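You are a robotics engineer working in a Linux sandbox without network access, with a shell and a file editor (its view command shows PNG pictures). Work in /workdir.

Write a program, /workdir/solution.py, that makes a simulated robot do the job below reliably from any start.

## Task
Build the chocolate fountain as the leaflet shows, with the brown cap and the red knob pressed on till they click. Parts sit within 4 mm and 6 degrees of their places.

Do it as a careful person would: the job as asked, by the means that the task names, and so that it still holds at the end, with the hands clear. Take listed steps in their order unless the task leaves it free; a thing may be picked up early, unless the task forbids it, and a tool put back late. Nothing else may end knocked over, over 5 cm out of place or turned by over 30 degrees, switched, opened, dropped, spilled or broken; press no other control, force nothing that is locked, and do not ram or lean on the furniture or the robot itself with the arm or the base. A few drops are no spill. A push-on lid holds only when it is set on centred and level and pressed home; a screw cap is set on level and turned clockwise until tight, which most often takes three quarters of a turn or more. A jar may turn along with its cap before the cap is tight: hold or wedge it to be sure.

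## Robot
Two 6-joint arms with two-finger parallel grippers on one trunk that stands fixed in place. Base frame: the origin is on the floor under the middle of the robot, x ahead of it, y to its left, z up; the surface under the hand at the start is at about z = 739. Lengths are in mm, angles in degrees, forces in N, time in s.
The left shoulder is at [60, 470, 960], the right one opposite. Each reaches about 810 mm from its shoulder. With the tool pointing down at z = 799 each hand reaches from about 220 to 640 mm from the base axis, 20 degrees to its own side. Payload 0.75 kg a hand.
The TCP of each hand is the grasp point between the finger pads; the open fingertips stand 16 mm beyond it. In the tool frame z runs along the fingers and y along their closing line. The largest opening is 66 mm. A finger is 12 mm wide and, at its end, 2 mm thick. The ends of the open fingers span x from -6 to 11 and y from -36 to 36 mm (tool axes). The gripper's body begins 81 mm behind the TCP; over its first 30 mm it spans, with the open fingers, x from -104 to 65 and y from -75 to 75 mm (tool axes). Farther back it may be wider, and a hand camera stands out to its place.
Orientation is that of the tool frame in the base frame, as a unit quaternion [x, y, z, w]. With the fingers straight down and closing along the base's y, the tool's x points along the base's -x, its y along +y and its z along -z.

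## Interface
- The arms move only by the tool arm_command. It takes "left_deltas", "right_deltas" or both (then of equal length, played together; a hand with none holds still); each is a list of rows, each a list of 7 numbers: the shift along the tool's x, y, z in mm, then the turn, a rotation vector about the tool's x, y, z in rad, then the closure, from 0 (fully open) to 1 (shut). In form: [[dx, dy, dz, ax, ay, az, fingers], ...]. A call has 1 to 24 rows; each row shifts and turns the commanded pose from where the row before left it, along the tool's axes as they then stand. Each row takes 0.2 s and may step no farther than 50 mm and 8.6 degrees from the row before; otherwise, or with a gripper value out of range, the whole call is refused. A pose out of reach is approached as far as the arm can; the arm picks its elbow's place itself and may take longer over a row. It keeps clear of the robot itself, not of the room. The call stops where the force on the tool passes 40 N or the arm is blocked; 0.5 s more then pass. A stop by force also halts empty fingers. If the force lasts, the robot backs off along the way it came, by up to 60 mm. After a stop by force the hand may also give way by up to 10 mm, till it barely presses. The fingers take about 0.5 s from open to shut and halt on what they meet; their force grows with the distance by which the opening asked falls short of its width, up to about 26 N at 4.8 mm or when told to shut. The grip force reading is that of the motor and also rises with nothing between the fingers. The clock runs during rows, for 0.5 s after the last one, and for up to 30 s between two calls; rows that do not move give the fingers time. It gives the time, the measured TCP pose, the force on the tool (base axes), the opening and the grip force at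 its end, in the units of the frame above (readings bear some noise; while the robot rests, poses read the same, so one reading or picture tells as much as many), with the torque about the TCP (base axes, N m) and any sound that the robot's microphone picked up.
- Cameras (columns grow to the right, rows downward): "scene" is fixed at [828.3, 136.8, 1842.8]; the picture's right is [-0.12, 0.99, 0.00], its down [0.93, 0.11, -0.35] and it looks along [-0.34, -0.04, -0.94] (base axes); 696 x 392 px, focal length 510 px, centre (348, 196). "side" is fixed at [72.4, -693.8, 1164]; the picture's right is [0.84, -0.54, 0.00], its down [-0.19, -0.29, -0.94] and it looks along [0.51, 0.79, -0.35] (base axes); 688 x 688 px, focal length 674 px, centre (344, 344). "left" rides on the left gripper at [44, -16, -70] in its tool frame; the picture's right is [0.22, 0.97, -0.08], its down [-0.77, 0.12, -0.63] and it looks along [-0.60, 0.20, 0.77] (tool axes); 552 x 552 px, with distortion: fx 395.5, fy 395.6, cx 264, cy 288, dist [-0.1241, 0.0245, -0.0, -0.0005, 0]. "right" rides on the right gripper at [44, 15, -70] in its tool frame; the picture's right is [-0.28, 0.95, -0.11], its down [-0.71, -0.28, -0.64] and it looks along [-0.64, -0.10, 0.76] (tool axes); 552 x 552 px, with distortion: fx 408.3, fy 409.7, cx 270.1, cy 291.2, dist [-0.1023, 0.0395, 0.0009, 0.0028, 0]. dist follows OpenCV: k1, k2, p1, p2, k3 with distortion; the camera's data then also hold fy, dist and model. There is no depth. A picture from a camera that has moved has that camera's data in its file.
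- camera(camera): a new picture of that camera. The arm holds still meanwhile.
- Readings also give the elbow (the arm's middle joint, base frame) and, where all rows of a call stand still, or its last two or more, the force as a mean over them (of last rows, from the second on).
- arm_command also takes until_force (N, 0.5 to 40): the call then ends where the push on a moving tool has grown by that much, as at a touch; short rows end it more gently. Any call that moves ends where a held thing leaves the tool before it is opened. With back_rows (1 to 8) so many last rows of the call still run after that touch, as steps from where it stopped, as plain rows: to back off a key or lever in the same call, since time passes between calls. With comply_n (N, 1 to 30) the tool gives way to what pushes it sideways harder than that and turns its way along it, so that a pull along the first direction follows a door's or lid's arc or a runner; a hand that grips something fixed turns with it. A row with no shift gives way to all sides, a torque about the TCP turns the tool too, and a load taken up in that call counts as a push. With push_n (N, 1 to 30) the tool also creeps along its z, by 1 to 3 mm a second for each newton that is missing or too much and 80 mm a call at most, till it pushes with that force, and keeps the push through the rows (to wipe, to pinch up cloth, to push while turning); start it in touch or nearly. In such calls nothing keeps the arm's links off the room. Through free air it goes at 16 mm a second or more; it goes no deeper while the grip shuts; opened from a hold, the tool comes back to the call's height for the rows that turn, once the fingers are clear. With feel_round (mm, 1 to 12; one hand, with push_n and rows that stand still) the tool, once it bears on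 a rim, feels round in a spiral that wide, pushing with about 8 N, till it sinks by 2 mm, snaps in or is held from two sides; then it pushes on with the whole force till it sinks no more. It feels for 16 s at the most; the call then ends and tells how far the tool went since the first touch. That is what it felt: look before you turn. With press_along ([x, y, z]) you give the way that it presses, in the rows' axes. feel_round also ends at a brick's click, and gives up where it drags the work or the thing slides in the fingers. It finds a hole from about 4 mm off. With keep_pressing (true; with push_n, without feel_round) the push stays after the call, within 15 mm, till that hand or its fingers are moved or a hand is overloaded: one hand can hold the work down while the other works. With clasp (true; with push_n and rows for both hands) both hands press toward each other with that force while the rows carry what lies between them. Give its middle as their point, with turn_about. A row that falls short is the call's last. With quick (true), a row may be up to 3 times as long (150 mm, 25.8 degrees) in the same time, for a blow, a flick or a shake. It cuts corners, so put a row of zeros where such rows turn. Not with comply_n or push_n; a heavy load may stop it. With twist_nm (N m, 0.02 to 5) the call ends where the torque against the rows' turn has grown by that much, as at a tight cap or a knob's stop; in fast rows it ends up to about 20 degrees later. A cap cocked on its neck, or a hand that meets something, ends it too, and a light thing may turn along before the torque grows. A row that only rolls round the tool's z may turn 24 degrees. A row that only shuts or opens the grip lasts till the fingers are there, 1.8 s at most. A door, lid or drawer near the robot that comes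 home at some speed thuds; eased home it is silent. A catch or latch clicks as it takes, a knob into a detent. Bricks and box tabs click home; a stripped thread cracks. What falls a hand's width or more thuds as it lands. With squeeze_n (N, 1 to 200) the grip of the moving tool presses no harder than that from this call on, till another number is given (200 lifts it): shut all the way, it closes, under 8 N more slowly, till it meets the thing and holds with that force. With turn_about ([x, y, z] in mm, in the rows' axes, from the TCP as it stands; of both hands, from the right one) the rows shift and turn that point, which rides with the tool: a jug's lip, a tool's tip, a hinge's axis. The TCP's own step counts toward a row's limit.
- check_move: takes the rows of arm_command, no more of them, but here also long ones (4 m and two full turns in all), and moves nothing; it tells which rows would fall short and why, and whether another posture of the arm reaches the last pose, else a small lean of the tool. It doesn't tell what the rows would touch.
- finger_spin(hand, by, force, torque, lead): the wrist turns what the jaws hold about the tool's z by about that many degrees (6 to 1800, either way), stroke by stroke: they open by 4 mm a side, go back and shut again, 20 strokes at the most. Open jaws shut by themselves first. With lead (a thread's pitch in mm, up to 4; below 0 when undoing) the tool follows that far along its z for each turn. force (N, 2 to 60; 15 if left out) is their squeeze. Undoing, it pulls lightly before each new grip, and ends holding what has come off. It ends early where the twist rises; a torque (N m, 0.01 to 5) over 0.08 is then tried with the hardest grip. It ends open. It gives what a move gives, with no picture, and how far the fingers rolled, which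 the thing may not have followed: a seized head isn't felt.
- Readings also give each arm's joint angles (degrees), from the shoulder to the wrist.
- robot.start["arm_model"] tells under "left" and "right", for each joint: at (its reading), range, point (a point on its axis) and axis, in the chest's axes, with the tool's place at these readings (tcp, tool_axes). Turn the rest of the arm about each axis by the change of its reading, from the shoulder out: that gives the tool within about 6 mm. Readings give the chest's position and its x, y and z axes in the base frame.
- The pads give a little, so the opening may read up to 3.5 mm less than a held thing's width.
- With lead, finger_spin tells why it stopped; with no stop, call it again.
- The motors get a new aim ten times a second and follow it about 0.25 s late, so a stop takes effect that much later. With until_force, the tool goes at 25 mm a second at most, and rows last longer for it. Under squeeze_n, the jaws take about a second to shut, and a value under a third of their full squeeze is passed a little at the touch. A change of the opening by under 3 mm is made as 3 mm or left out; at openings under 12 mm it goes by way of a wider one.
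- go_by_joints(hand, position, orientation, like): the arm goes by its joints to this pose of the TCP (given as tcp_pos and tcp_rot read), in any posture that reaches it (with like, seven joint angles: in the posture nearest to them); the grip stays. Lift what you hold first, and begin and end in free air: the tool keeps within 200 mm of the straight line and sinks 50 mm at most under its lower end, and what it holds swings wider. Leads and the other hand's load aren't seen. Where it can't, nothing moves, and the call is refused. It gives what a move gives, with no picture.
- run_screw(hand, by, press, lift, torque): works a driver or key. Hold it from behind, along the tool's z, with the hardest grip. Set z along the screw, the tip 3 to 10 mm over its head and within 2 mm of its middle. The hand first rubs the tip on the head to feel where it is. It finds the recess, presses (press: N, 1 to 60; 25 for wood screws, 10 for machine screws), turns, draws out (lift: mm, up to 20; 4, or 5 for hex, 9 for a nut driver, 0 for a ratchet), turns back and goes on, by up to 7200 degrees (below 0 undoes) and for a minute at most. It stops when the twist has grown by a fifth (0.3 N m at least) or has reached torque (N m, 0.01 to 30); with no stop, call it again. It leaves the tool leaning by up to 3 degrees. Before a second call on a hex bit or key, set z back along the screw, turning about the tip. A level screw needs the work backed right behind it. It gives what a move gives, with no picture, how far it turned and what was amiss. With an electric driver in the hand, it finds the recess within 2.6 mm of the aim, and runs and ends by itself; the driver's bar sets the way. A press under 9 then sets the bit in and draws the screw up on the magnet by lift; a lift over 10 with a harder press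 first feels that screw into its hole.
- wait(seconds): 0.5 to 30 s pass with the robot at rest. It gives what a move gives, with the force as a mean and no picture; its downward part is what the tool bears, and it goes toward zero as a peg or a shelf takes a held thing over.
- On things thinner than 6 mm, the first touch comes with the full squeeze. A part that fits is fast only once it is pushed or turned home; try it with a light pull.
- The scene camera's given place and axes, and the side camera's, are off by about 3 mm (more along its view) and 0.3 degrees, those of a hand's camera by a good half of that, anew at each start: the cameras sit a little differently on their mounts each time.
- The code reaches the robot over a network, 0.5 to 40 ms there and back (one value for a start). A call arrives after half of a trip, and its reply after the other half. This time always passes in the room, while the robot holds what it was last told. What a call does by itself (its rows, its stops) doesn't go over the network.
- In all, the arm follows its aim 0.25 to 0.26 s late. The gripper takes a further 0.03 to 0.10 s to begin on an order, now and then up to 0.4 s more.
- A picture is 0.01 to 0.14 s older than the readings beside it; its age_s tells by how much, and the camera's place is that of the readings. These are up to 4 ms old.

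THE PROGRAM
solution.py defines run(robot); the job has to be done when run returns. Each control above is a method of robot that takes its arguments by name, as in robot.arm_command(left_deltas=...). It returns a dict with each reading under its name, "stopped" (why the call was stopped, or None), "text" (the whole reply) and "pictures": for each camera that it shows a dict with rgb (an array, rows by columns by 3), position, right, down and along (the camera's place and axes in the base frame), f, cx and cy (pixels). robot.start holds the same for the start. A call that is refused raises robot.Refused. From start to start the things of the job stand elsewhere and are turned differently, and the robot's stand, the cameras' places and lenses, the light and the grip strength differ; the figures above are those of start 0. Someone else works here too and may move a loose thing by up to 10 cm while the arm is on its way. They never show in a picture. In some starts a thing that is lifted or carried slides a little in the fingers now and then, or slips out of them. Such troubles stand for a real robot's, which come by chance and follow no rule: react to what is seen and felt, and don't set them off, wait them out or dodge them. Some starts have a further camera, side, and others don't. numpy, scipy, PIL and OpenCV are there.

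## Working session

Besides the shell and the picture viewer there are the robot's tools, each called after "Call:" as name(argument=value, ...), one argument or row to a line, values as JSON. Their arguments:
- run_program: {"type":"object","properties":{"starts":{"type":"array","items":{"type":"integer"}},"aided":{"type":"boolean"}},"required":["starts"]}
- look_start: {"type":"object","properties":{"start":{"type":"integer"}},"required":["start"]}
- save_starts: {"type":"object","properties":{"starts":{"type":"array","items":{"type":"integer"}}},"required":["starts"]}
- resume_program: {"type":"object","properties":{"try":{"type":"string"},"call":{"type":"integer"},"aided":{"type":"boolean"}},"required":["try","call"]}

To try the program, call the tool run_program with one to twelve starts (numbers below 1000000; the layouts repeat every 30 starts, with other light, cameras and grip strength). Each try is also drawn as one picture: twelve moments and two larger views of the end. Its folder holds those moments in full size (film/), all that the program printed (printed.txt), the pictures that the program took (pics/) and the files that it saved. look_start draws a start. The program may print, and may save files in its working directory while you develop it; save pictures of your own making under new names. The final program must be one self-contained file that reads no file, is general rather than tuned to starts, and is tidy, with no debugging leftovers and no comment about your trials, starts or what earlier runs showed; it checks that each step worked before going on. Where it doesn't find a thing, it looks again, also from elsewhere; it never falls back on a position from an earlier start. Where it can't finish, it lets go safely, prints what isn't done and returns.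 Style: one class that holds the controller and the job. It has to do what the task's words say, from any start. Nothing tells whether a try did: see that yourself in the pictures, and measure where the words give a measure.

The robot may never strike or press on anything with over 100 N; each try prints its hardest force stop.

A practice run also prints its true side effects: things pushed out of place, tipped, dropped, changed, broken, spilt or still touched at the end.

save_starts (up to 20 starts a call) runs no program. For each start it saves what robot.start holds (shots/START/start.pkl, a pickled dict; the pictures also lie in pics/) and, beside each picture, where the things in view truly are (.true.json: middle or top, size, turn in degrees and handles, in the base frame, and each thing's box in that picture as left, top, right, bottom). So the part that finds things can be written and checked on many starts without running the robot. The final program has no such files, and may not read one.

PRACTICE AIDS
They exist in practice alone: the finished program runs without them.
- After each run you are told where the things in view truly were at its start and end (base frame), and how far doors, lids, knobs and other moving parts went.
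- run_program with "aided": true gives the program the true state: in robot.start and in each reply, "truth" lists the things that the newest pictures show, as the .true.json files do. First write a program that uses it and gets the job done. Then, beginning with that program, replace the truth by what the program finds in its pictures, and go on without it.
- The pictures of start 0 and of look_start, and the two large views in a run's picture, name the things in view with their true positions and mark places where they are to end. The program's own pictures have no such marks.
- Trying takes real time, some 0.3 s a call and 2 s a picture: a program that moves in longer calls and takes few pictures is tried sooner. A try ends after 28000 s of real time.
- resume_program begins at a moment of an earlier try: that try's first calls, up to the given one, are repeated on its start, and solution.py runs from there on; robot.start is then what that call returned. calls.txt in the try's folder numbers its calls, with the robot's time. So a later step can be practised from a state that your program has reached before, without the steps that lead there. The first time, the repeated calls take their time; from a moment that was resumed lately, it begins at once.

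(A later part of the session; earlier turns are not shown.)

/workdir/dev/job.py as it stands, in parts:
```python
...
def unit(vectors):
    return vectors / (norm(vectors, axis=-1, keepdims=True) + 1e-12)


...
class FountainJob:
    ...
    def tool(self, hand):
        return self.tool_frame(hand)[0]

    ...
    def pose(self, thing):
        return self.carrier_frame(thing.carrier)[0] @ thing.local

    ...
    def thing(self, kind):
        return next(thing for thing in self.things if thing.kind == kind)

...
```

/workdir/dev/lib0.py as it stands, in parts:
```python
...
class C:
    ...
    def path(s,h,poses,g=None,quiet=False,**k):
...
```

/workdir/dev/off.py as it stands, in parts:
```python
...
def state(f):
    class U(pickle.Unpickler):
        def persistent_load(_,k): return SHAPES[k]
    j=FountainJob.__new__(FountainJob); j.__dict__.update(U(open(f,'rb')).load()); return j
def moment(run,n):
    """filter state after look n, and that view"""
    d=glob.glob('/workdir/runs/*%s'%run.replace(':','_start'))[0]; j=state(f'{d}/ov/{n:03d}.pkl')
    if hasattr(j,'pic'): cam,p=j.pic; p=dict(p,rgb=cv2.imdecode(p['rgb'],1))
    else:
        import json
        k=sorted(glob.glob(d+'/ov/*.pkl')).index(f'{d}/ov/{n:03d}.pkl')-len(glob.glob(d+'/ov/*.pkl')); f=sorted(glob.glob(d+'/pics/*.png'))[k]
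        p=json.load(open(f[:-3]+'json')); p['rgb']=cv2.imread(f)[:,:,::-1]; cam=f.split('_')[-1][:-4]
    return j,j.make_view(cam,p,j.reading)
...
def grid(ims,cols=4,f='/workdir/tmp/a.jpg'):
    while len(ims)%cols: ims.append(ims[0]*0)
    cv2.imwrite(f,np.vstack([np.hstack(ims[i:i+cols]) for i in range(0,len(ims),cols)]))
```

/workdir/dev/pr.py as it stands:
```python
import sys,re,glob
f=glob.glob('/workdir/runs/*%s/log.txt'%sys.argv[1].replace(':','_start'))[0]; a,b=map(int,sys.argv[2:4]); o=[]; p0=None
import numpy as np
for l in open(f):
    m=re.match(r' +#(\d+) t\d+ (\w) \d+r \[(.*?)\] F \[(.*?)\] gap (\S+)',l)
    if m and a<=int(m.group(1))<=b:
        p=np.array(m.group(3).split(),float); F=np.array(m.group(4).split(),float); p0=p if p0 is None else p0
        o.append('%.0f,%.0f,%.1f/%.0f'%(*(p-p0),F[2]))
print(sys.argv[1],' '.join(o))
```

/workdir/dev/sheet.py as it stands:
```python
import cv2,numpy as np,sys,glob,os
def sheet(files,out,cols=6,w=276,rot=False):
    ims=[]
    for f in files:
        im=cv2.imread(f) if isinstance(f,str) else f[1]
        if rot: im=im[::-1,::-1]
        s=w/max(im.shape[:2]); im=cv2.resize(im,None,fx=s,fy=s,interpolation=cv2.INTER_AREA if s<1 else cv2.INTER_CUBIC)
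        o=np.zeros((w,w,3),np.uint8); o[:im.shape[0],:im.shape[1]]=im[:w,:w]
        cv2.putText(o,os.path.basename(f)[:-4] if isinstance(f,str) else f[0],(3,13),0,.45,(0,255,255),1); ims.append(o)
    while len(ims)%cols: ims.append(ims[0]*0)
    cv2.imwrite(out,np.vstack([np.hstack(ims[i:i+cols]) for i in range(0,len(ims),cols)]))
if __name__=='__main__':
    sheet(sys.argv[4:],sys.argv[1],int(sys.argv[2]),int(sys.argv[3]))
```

View /workdir/tmp/a.jpg

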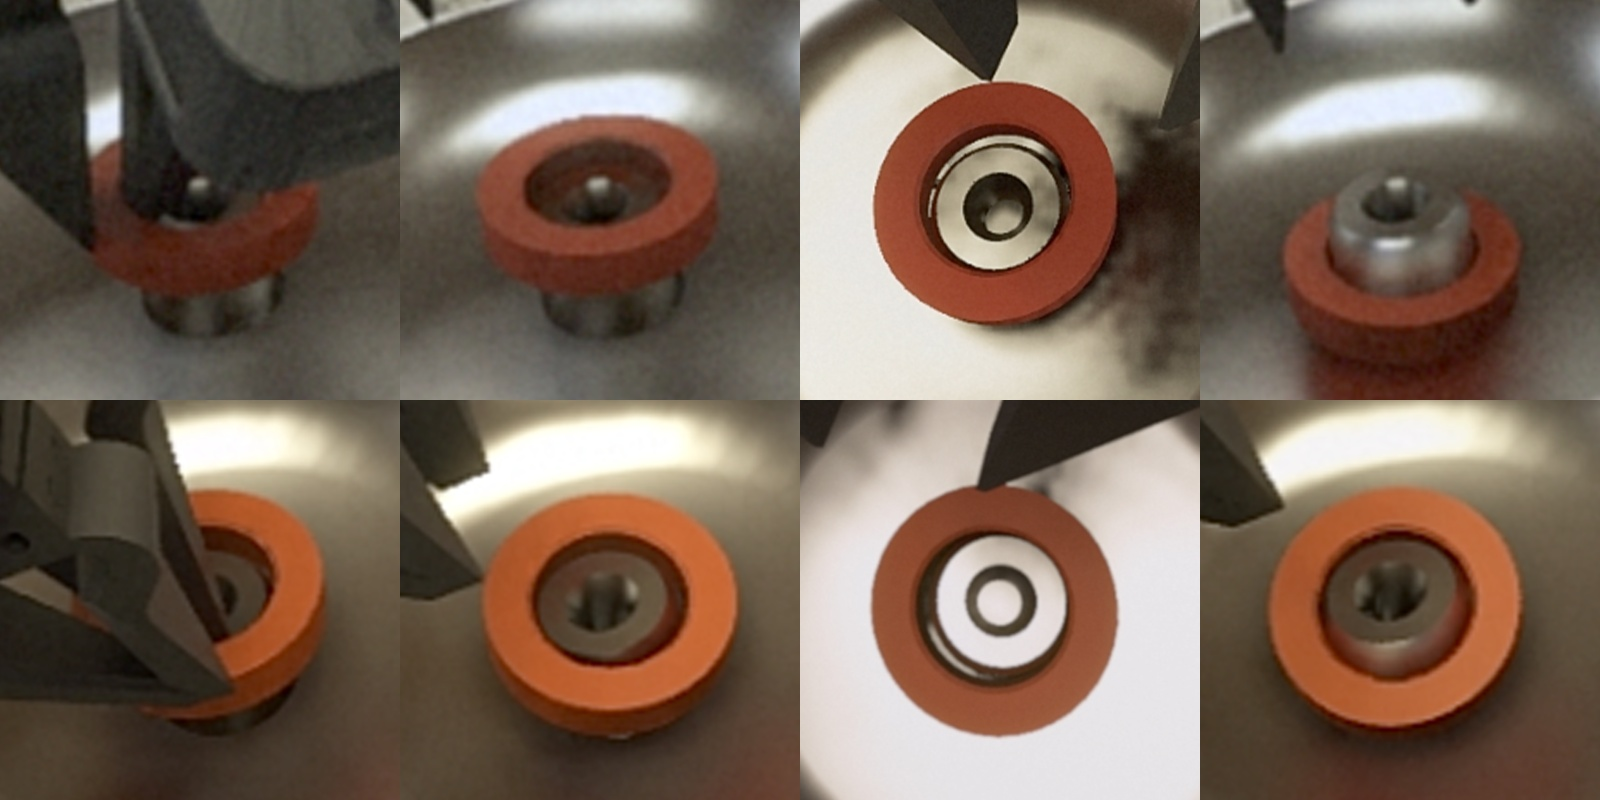

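```bash
cd /workdir; for r in 014 015 016 017 018 019 020; do for d in runs/${r}_*; do echo "== $d"; awk '/TAKE.*seal/{p=1} /TAKE.*tube/{p=0} p' $d/log.txt | grep -E "TRUE seal|squeeze|STUCK|stopped" | sed 's/  */ /g' | cut -c1-130 | head -5; awk '/PUT.*seal/{p=1} /TAKE.*tube/{p=0} p' $d/log.txt | grep -o "gap [0-9.]* [0-9.]*" | awk '{printf "%s ", $2}' | cut -c1-200; echo; done; done 2>/dev/null
```

```text
== runs/014_start2

== runs/015_start2

== runs/016_start2
 #97 t126 l 2r [278.1 441. 761.9] F [0.3 0.5 4.5] gap 25.2 29.6 {'squeeze_n': 200} 
 STUCK in take it is not between the fingers

== runs/016_start5
 #95 t125 l 2r [339. 379.6 752.6] F [-3.6 3.9 14.5] gap 26.8 29.7 {'squeeze_n': 200} 
 STUCK in sink it is not between the fingers
 STUCK in put it is not between the fingers
26.4 26.4 66.0 26.4 26.4 26.4 26.4 26.4 26.4 26.4 26.4 26.4 26.4 26.4 26.4 26.4 26.4 26.4 26.4 26.4 26.4 26.4 26.4 26.4 26.4 26.4 26.4 26.4 26.4 26.4 26.4 26.4 26.4 26.4 26.4 26.4 26.4 26.4 26.4 26.4 

== runs/017_start5

== runs/018_start2
43.4 43.4 66.1 43.4 43.4 43.4 43.4 43.4 43.4 43.4 43.4 43.4 43.4 43.0 43.4 44.8 45.1 45.1 45.1 61.9 61.9 61.9 

== runs/018_start5
42.4 42.4 66.0 42.4 42.4 42.4 42.4 42.4 42.4 42.4 42.4 42.4 42.4 42.4 43.6 44.8 44.8 44.8 62.0 62.0 62.0 

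== runs/019_start2
 TRUE seal [-234.3 452.4 34.4] tilt 1 yaw 3 est [-240.1 448.1 32.5] tilt 0.9
 #134 t180 l 2r [501.8 -15.2 833.1] F [ 3.9 -3.7 1.3] gap 44.1 0.1 stopped in row 2 (left hand): the held thing left the tool; the
 LIKELIEST @138 seal ((base, [508.4 -4.4 807.5], (1.20, 1.50, 1.50, 0)), (base, [508.1 -4. 809.5], (1.50, 2, 5, 0)), (base, [508.4
 TRUE seal [-0.5 -1. 84.8] tilt 4 yaw 9 est [-0.3 0.3 66.4] tilt 1.8
 TRUE seal [-0.5 -1. 84.8] tilt 4 yaw 9 est [ 1.5 1.6 72.8] tilt 6.0
44.4 44.4 66.1 44.4 44.4 44.4 44.4 44.4 44.4 44.4 44.4 44.4 44.4 44.4 45.1 45.1 45.1 45.1 45.1 45.1 45.5 44.1 44.1 61.9 61.9 

== runs/019_start5
 TRUE seal [-110.7 373.3 34.4] tilt 1 yaw 22 est [-110.8 370.6 29.8] tilt 2.8
 LIKELIEST @136 seal ((base, [454.3 12. 798.9], (1.20, 1.50, 1.50, 0)), (base, [455.4 10.2 814.5], (1.50, 2, 5, 0)), (base, [454.3
 TRUE seal [-1.1 1.1 84.7] tilt 9 yaw 7 est [-1.3 0.4 83.3] tilt 9.6
 LIKELIEST @153 seal ((base, [454.3 12. 798.9], (1.20, 1.50, 1.50, 0)), (base, [453.9 12.1 814.5], (1.50, 2, 5, 0)), (base, [454.3
 TRUE seal [-0.1 0.1 84.7] tilt 3 yaw 7 est [-0.2 0.7 83.1] tilt 3.7
43.2 43.2 66.0 43.2 43.2 43.2 43.2 43.2 43.2 43.2 43.2 43.2 43.2 43.2 44.0 44.8 44.8 44.8 44.8 44.8 44.8 61.6 61.6 61.6 61.6 61.6 61.6 45.6 45.6 45.6 45.6 45.6 45.2 45.2 45.2 62.4 62.4 62.4 62.4 62.4 

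== runs/020_start2
```

```bash
cd /workdir/dev; export OMP_NUM_THREADS=1; cat > t25.py <<'E'
from off import *
import re
for d in sorted(glob.glob('/workdir/runs/%s*'%sys.argv[1])):
    L=open(d+'/log.txt').read(); run=d.split('/')[-1].replace('_start',':')
    for m in re.finditer(r'LIKELIEST @(\d+) seal',L):
        n=int(m.group(1)); c=[int(os.path.basename(f)[:-4]) for f in glob.glob(d+'/ov/*.pkl')] if (os:=__import__('os')) else 0
        j0=state(f'{d}/ov/{n:03d}.pkl'); later=[k for k in c if k>n]; j=state(f'{d}/ov/{min(later):03d}.pkl' if later else d+'/end.pkl')
        h=j0.pic[0]; T=j0.tool(h); P=j.pose(j.thing('seal')); y=T[:3,1]; x=unit(np.cross(y,[0,0,-1]))
        print(run,n,'tool tilt %.0f'%np.degrees(np.arcsin(-T[2,0])),'roll %.1f'%np.degrees(T[2,1]),'z %.1f'%((P[2,3]-j.table)/j.scale),'low side x %.1f y %.1f'%(np.degrees(P[:3,2]@x),np.degrees(P[:3,2]@y)))
E
python t25.py 031
```

```text
031:10 129 tool tilt -3 roll -0.8 z 85.1 low side x -1.6 y 0.1
031:10 157 tool tilt -4 roll -3.1 z 66.5 low side x 0.0 y -0.8
031:13 128 tool tilt -24 roll 2.3 z 85.0 low side x -0.6 y 1.8
031:13 161 tool tilt -23 roll 1.3 z 73.2 low side x -8.0 y 0.7
031:13 186 tool tilt -21 roll 0.6 z 65.4 low side x -0.1 y 0.5
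031:14 126 tool tilt -9 roll -1.9 z 85.0 low side x 0.3 y -0.2
031:14 159 tool tilt -8 roll -5.4 z 67.1 low side x -1.5 y -1.3
031:14 193 tool tilt -7 roll -5.9 z 66.9 low side x -1.6 y -1.8
031:15 133 tool tilt -19 roll -1.0 z 84.6 low side x 0.5 y -0.1
031:15 166 tool tilt -18 roll -2.8 z 73.0 low side x -8.2 y 0.2
031:15 193 tool tilt -15 roll -3.1 z 66.6 low side x -2.5 y -0.1
031:3 153 tool tilt -2 roll -1.5 z 84.1 low side x -1.4 y -0.2
031:3 185 tool tilt -4 roll -4.2 z 66.7 low side x 2.0 y -1.4
031:4 160 tool tilt 19 roll 0.8 z 83.5 low side x -1.4 y 0.9
031:4 184 tool tilt 17 roll 0.7 z 64.7 low side x 0.6 y -0.7
031:5 207 tool tilt -9 roll -1.5 z 84.3 low side x 0.4 y -1.4
031:5 242 tool tilt -7 roll -2.5 z 66.4 low side x -0.8 y 1.0
031:6 141 tool tilt -19 roll 0.8 z 82.3 low side x 9.0 y 7.2
031:6 175 tool tilt -18 roll 1.9 z 78.9 low side x 2.7 y 18.2
031:6 204 tool tilt -17 roll 2.8 z 79.0 low side x 2.2 y 19.3
```

```bash
cd /workdir; for s in 13 15; do n=$(grep PRESS runs/031_start$s/log.txt | sed -n 2p| sed 's/.*@\([0-9]*\).*/\1/'); python dev/pr.py 031:$s $n $((n+16)); done; python dev/lg.py 031:3 198 235 | cut -c1-1100; python dev/lg.py 031:15 205 290 | cut -c1-2200; cd dev; python - <<'E'
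from off import *
import os
for s in (3,5,10,15):
    o=[];last=None
    for f in sorted(glob.glob(f'/workdir/runs/031_start{s}/ov/*.pkl'),key=lambda f:int(os.path.basename(f)[:-4])):
        n=int(os.path.basename(f)[:-4])
        if n<130 or n>480: continue
        T={t['name']:t for t in state(f).truth}
        v=[(T[k]['centre'][2],T[k]['tilt']) if k in T else None for k in ('shaft seal',)]
        if v!=last and v[0]: o.append((n,*v)); last=v
    print(s,o[-6:])
E
```

```text
031:13 0,0,0.0/2 -1,-1,-0.4/2 -1,-1,-2.6/2 -1,-1,-2.9/4 -1,-2,-3.1/4 0,-2,-5.8/7 0,-2,-7.1/6 0,-1,-7.3/4 -1,-1,-9.9/5 -1,-1,-9.9/7 -1,-1,-10.1/11 -1,-1,-10.9/13 -1,-0,-10.1/0 -2,-0,-10.2/0 -23,9,33.9/-1
031:15 0,0,0.0/0 0,-2,0.2/1 -0,-1,-2.6/2 0,-2,-2.5/3 1,-1,-2.6/6 1,-1,-2.8/10 1,-1,-2.8/9 1,-1,-2.9/14 1,-1,-2.8/13 1,-1,-2.8/16 1,-1,-2.9/18 1,-1,-3.0/19 1,-1,-3.1/22 1,-0,-3.4/24 -0,0,-3.6/25 -0,0,-4.0/29 -1,0,-4.7/31
 #198 l: tube 0.91
TRUE tube [185.6 266.9 37.] tilt 1 yaw 7 est [185.3 267. 37.3] tilt 0.9
PUT @198 tube #200 l: tube 0.84 #202 r: tube 0.77 #203 l: tube 0.84 (26.2|-0.5,-4.5) (20.5|0.3,-1.7) (18.1|-1.3,0.1) (13.9|-1.7,2.) #207 r: tube 0.65 sp0 su11 [0.3 -0.2 -0.2] [0. 0.] #208 l: tube 0.71 #210 r: tube 0.87 (12.7|-1.6,2.2) (12.2|-1.5,0.8) (10.7|-1.4,1.2) (6.0|1.2,-1.1) #214 r: tube 0.84 #215 l: tube 0.62 (6.0|1.2,-1.) (4.1|0.4,-0.2) (-0.6|1.9,-2.) (-2.2|-0.5,0.3) (-3.2|-1.,1.4) (-3.1|-2.,2.4) J (-7.8|1.3,-1.2) #223 r: tube 0.79 #224 l: tube 0.86 (-7.6|-0.1,0.7) (-9.3|-1.4,1.5) (-9.9|-1.4,0.9) J (-10.9|0.3,-0.1) J (-11.9|-1.4,2.1 F7) -> sink False #234 r:  #235 l:  -> likeliest 0.85 -> seated True
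TRUE tube [2.3 -1.3 76.3] tilt 2 yaw 16 est [1.7 -2. 76.1] tilt 2.3
TRUE tube [2.3 -1.3 76.3] tilt 2 yaw 16 est [1.7 -2. 76.1] tilt 2.3
INSTALL @235 long spacer
TAKE @235 long spacer hand=left cost=0.43 drop=0.00 heading=-129 rise=35 gap=66.00 tilt=45
 #207 l: tube 0.87
TRUE tube [111.8 171.5 34.] tilt 0 yaw 35 est [112.5 172.1 34.1] tilt 0.3
PUT @207 tube #209 l: tube 0.60 #211 r: tube BAD 0.32 #212 l: tube 0.60 (41.4|-13.5,-11.6) (41.2|-12.1,-3.8 F9) (27.6|7.2,0.2 F5) (26.5|3.7,3.4 F7) (26.1|0.3,5.1 F10) -> sink False #217 r: tube BAD 0.32 #218 l: tube 0.43 #220 r: tube BAD 0.37 (26.1|0.4,5.2) (26.0|0.6,2.5 F10) (25.9|0.5,2. F11) (25.4|-0.4,1.1 F13) (25.3|-0.8,1.3 F14) -> sink False #225 r: tube BAD 0.39 #226 l: tube BAD 0.35 (25.3|-0.8,1.3) (25.2|-1.4,1.4 F14) (25.1|-1.7,1.3 F13) J (24.6|0.1,-1.1 F13) J (23.9|-0.3,-1.1 F15) (24.1|-1.5,0.1 F16) J (22.8|-0.1,-0.4 F14) -> sink False #237 r: tube 0.43 #238 l: tube BAD 0.40 #243 r: tube BAD 0.33 #244 l: tube 0.45 (42.0|0.4,1.6) (41.6|-1.3,4.2) (35.8|0.4,-0.1) (36.0|-1.,0.9) -> sink False #248 r: tube BAD 0.34 #249 l: tube BAD 0.40 #251 r: tube BAD 0.38 (36.0|-1.1,1.3) (35.9|-1.7,1.8) (35.8|-0.7,0.6) (35.8|-0.5,0.5) (35.8|-0.9,0.7) -> sink False #256 r: tube BAD 0.40 #257 l: tube 0.47 (35.9|-0.9,1.1) (35.8|-1.5,1.7 F5) (35.8|-1.6,1.8 F6) J (36.1|0.4,-1.2 F5) J (35.7|-0.2,-1.1 F5) J (36.1|2.5,-1.) -> sink False #267 r: tube 0.46 #268 l: tube 0.45 #272 r: tube BAD 0.41 #273 l: tube 0.53 (57.8|0.3,3.) (60.5|-0.8,1.2) -> sink False #275 r: tube 0.43 #276 l: tube 0.53 #278 r: tube BAD 0.36 (59.8|-0.9,1.4) (57.0|0.5,-0.1) (55.6|0.2,0.) (52.9|0.1,0.3) (51.8|-1.,0.9) (48.3|0.6,0.1) (45.1|0.6,0.2) (44.1|-0.3,0.8) (43.2|-0.8,0.9) (42.7|-1.3,1.5) (39.7|0.2,1.1) (39.2|-0.,1.2) (34.6|-0.8,-1.2)
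3 [(141, (828.0, 2)), (147, (819.0, 2)), (184, (802.0, 4)), (234, (801.0, 2)), (298, (800.0, 1)), (409, (800.0, 0))]
5 [(201, (825.0, 1)), (206, (823.0, 1)), (241, (806.0, 3)), (288, (805.0, 1)), (413, (805.0, 0)), (466, (805.0, 1))]
10 [(156, (812.0, 3)), (208, (812.0, 2)), (329, (812.0, 1)), (394, (811.0, 1))]
15 [(132, (826.0, 1)), (165, (814.0, 9)), (192, (808.0, 3)), (217, (807.0, 3)), (225, (807.0, 1)), (237, (806.0, 0))]
```

```bash
cd /workdir; grep -E "#20[4-9]|#21[0-3]" runs/031_start15/log.txt | cut -c1-150; cd dev; python - <<'E'
from off import *
for n in (207,209,211,212,217,225): print(n,[(t['centre'],t['tilt']) for t in state(f'/workdir/runs/031_start15/ov/{n}.pkl').truth if 'tube' in t['name']])
grid([cv2.resize(cv2.imread(f'/workdir/runs/031_start15/ov/{n}.jpg')[::-1,::-1],(500,500),interpolation=cv2.INTER_AREA) for n in (207,209,211)],3)
E
```

```text
   #204 look l: base -; tube 0.90 sh0.59 sp15 su0 [-0.3  0.1  0.3] [0.3 0.3]
   #205 t258 l 5r [583.4 183.8 860.2] F [-0.6 -1.  -5.1] gap 34.8 32.8   
   #206 t259 l 2r [587.2 179.7 868.8] F [-0.3 -0.2 -4.3] gap 34.8 32.6   
   #207 look l: base -; tube 0.87 sh0.60 sp7 su0 [ 0.9 -0.5  0. ] [-0.2 -0.6]
   #208 t262 l 10r [488.6  12.4 964.5] F [-3.7  5.6  4.2] gap 35.1 32.6   
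   #209 look l: base -; tube 0.60 sh0.59 sp6 su9 [-1.9  4.5  1.1] [3.1 1.5]
   #210 t266 r 15r [ 377.8  -95.8 1023.1] F [-2.1 -4.4 -1.2] gap 66.0 0.0   
   #211 look r: base 0.75 sh0.54 sp1 su4 [-0.9 -1.1 -0.1] [-0.1  0.1]; tube BAD 0.32 sh0.77 sp1 su6 [ 1.4 -0.9  0.2] [-0.2 -0.3]
   #212 look l: base -; tube 0.60 sh0.59 sp1 su0 [-0.  0.  0.] [ 0. -0.]
   #213 t268 l 9r [486.1   6.3 964.2] F [6.2 0.2 8.8] gap 34.8 33.0   
207 [([584.0, 174.0, 836.0], 0)]
209 [([487.0, 8.0, 892.0], 3)]
211 [([487.0, 8.0, 892.0], 3)]
212 [([487.0, 8.0, 892.0], 3)]
217 [([471.0, -4.0, 878.0], 3)]
225 [([471.0, -2.0, 878.0], 1)]
```

View /workdir/tmp/a.jpg

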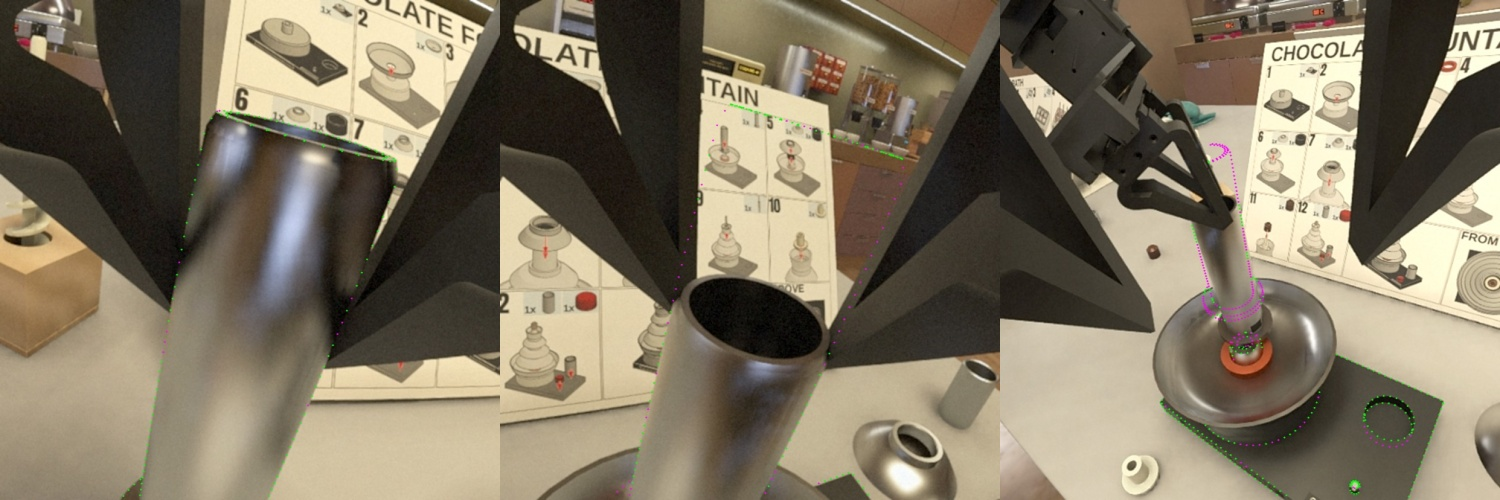

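```bash
cd /workdir; cat > dev/inhand.py <<'E'
import sys,glob,re
from collections import defaultdict
S=defaultdict(list)
for f in sorted(sum((glob.glob('/workdir/runs/%s_*/log.txt'%a) for a in sys.argv[1:]),[])):
    L=open(f).read().split('\n')
    for i,l in enumerate(L):
        m=re.match(r' +CLOSE_ON @(\d+) (\w+) (.*)',l)
        if m:
            k=m.group(3); o=[]
            for x in L[i:i+40]:
                mm=re.search(r'#(\d+) look %s:.*? %s (BAD )?([\d.]+) sh\S+ sp\d+ su(\d+) \[(.*?)\] \[(.*?)\]'%(m.group(2)[0],k),x)
                if mm: o.append(mm)
                if len(o)==3: break
            S[k].append(f.split('/')[-2].split('start')[1]+':'+'/'.join('%.0f'%(100*float(x.group(3)))+('(su%s)'%x.group(4) if int(x.group(4))>4 else '') for x in o))
for k,v in S.items(): print(k,*v)
E
python dev/inhand.py 031; python dev/lg.py 031:5 67 170 | cut -c1-700;
```

```text
basin 10:89/85/87 13:79/84/75 14:74/83/75 15:69/67/70 3:84/92/88 4:83/84/88 5:14/17(su16)/24(su6) 5:68/75/77 6:79/72/69
seal 10:90/86/85 13:95/95/87(su6) 14:95/94/83 15:94/92/87 3:96/92/83 4:94/95/94 5:94/89/88 6:93/93/90
tube 10:89/87/83 13:91/90/91 15:90/87/60(su9) 15:82/84/85 3:91(su5)/91/84 4:89/94/89 5:73/77/74
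long spacer 10:94/92/88 13:90/88/90 15:88/86/85 3:94/92/87 4:92/91/90 5:96/97/91
large tier 10:78/79/83 13:79/80/77 15:83/80/84 3:90/88/88 4:81/74/74 5:85/86/83
short spacer 10:83/89/84 10:89/88/86 13:93/93/93 13:86/88/91 15:94/93/86 15:87/89/80 3:83/85/85 3:83/92/88 4:93/88/94 4:95/95/91 4:92/94/93 5:91/94/87 5:85/89/81
medium tier 10:84/85/83 13:88/86/81 15:80/90/88 3:85/90/85 4:83/83/80 5:87/88/89
small tier 10:79/78/86 13:82/86/85 15:80(su5)/87/88 3:90/89/87 4:76/77/81 5:85/81/88
crown 10:88(su5)/88/84 13:89/85/89 15:78/80/81 3:89/90/87 4:79/82/85 5:85/86/84
auger 10:88/89/92 13:79/86/87 15: 3:88/87/84 4:79/81/82 5:76/76/80
guide 10:91/93/90 13:89/79/81 15:89/86/88 3:93/94/90 4:87/79/74 5:85/77/75
cap 10:86/94/91 13:94/92/90 15:78/88/86 3:91/94/94 5:90/94/92(su6) 5:75(su5)/84/91
cup 10:72/79/76 13:78(su6)/82/81 15:77/81/83 3:86/81/79 5:83/77/80
knob 10:89/92/83 13:87/88/87 15:93/93/82 3:89/91/89 3:92/90/84 5:94/93/92
base 4:83/87
 #67 r: cap 0.88
INSTALL @67 basin
TAKE @67 basin hand=left cost=0.05 drop=0.00 heading=-18 rise=35 gap=29 tilt=0 #70 l: basin 0.84
MOVED fountain basin [385. 193. 751.] [456. 175. 751.] 0 #72 l: basin BAD 0.11
CLOSE_ON @74 left basin #76 l: basin BAD 0.14 #78 l: basin BAD 0.17 sp30 su16 [25.6 -5.1 4.] [-0.3 -7.1] -> likeliest 0.15
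TRUE basin [3.9 163.1 0.9] tilt 0 yaw 5 est [-68.9 181.7 31.3] tilt 0.2
PUT @78 basin #80 l: basin BAD 0.24 #82 r: basin 0.54 #83 l: basin BAD 0.13 (23.2|-0.3,-3.7) (19.0|2.,1.9) (13.9|-0.5,1.) #86 r: basin BAD 0.39 #87 l: basin BAD 0.23 (14.0|-0.6,1.) (11.5|0.3,0.5) (9.4|0.1,0.3) (8.6|-0.5,0.6) (4.3|0.6,0.4) #92 r: basin BAD 0.34 #93 l: basin BAD 0.19 (4.3|0.6,0.4) (3.8|-0.1,1.4) (2.5|-1.,1.1) (0.6|-1.3,1.5) (-4.0|0.8,-1.2) (-6.2|1.,-1.4) #99 r: basin BAD 0.36 #100 l: basin - (-6.2|1.,-1.3) (-9.5|-0.8,1.5) (-17.5|-0.2,-0.4) (-23.2|-0.,-0.4) (-25.5|-0.3,0.2) #108 r:  #109 l:  -> likeliest 0.30 -> seated False
TRUE basin [3.9 163.1 0.9] tilt 0 yaw 5 est [0.2 0.3 63.3] tilt 1.1
STUCK in put it doesn't go home
TAKE @111 basin hand=right cost=0.03 drop=0.00 heading=156 rise=35 gap=29 tilt=0 #114 r: basin BAD 0.42
STUCK in take it is not where it was
LOCATE @116 basin #119 l:  #122 r:  #122 l: basin 0.88 #122 r: basin 0.88
TAKE @122 basin hand=left cost=0.05 drop=0.00 heading=-48 rise=35 gap=29 tilt=0 #125 l: basin 0.76 #128 l: basin 0.72
CLOSE_ON @132 left basin #134 l: basin 0.68 #136 l: basin 0.75
TRUE basin [6. 161. 26.] tilt 2 yaw 0 est [5.6 161. 26.] tilt 2.3
PUT @136 basin #138 l: basin 0.77 #140 r: basin 0.88 #141 l: basin 0.73 (25.7|-1.3,-3.4) (20.7|0.7,-2.) (16.2|-0.1,1.9) (12.3|0.1,1.1) #145 r: basin 0.81 #146 l: basin 0.50 (12.1|-0.2,1.2) (11.2|-0.3,1.4) (9.3|-0.9,0.3) (7.9|-0.8,1.2) (7.2|-1.,1.4) (1.8|0.8,-2.7) #152 r: basin 0.81 #153 l: basin 0.62 (1.7|0.8,-2.6) (0.0|-0.3,0.7) (-3.1|-0.1,0.9) (-4.7|-0.2,1.4) (-7.3|0.,1.1) #158 r: basin 0.85 #159 l: basin 0.58 (-7.5|0.1,0.6) (-15.7|0.6,-1.) (-22.4|0.7,-0.9) (-25.5|-0.3,-0.6) (-26.1|-0.3,-0.1) #167 r:  #168 l:  -> likeliest 0.79 -> seated True
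TRUE basin [0.9 -0.9 62.3] tilt 0 yaw 8 est [0.2 -0.9 61.7] tilt 0.1
TRUE basin [0.9 -0.9 62.3] tilt 0 yaw 8 est [0.2 -0.9 61.7] tilt 0.1
INSTALL @168 seal
TAKE @168 seal hand=left cost=0.00 drop=0.00 heading=-27 rise=35 gap=35 tilt=-10
```

```bash
cd /workdir; awk '/DRAW_BASE/{p=1} /INSTALL/{p=0} p' runs/031_start4/log.txt | grep -v "REACH\|-> reach\|PLAN\|-> plan" | sed 's/  */ /g' | cut -c1-110 | sed -n '2p;12,36p'; grep -h -A1 "CLOSE_ON.*\(basin\|seal\|auger\)" runs/031*/log.txt | grep -o "gap [0-9.]*" | tr -d 'gap\n'
```

```text
TAKE @42 base hand=right cost=2.56 gap=56 rise=0
 #50 t86 r 1r [482.4 12.2 821.4] F [-6.5 -7.5 0.5] gap 56.0 0.0 
 #51 t86 r 1r [484.1 12.1 820.9] F [-7.2 -7.9 0.6] gap 56.0 0.2 
 CLOSE_ON @51 right base
 #52 t87 r 2r [484.3 12.2 820.7] F [-3.3 -4.2 0.4] gap 29.4 32.1 
 #53 look r: base 0.83 sh0.19 sp10 su0 [-0.4 0.4 -0. ] [0.3 0.2]
 TRUE base [ 1.6 -45.8 -0.6] tilt 0 yaw 0 est [ 1.5 -46. -0.2] tilt 0.4
 #54 t88 r 1r [484.1 12.1 820.8] F [-4.7 -7.4 0.2] gap 29.4 32.5 
 #55 t89 r 1r [484.1 12.1 820.9] F [ 0.3 -3.1 2.1] gap 29.4 33.3 
 #56 t90 r 2r [483.9 12. 821.1] F [ 3.2 -2.8 -0.5] gap 29.4 32.5 
 #57 t91 r 2r [483.9 12. 821.1] F [ 7.5 -0.9 0.5] gap 29.4 33.1 
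 #58 t92 r 2r [481.1 11.2 821.2] F [ 8.6 -4.9 0.4] gap 29.4 32.6 
 #59 t93 r 2r [480. 10.9 821.3] F [ 7.7 -9.3 -0.1] gap 29.4 33.0 
 #60 t94 r 4r [476.5 12.3 821.4] F [18.7 0. -0.6] gap 29.6 33.7 
 #61 t95 r 2r [475.6 12.9 820.8] F [ 2.7 2.5 -1.9] gap 29.4 33.3 stopped in row 2 (right hand): the arm was bl
 #62 t96 r 3r [475.4 12.9 821. ] F [ 4.7 -3.6 0.6] gap 29.4 33.6 
 #63 t97 r 3r [475.4 12.9 821.2] F [ 5.1 -6.6 1.4] gap 29.4 33.5 
 #64 t98 r 3r [475.3 12.8 821.5] F [11. -7.6 -0.2] gap 29.6 33.4 
 #65 t100 r 3r [475.4 12.8 821. ] F [2.1 2.5 0.6] gap 29.6 32.7 stopped in row 3 (right hand): the arm was blo
 #66 t101 r 4r [475.2 12.8 821.2] F [11.5 2.6 1.1] gap 29.6 33.2 
 #67 t103 r 4r [475.1 12.7 821.5] F [15.5 -1.2 0.1] gap 29.6 32.9 
 #68 t104 r 3r [475.3 12.7 821. ] F [-5.1 -6.1 0.1] gap 29.6 32.6 
 #69 t105 r 2r [476.1 14.1 821.6] F [0.9 0.5 1. ] gap 55.7 0.1 
 #70 t107 r 7r [458.2 -4.2 863.5] F [ 7.3 7.1 -1. ] gap 55.7 0.1 
 #71 look r: base 0.87 sh0.32 sp22 su1 [0.2 0.9 0.1] [-0.1 -0.1]
 2.6 8.1 6.1 3.5 9.6 6.4 2.4 9.2 2.7 9.3 6.3 2.4 8.8 6.1 2.6 9.1 6.4 0.0 3.6 9.2 6.0 3.7 8.8
```

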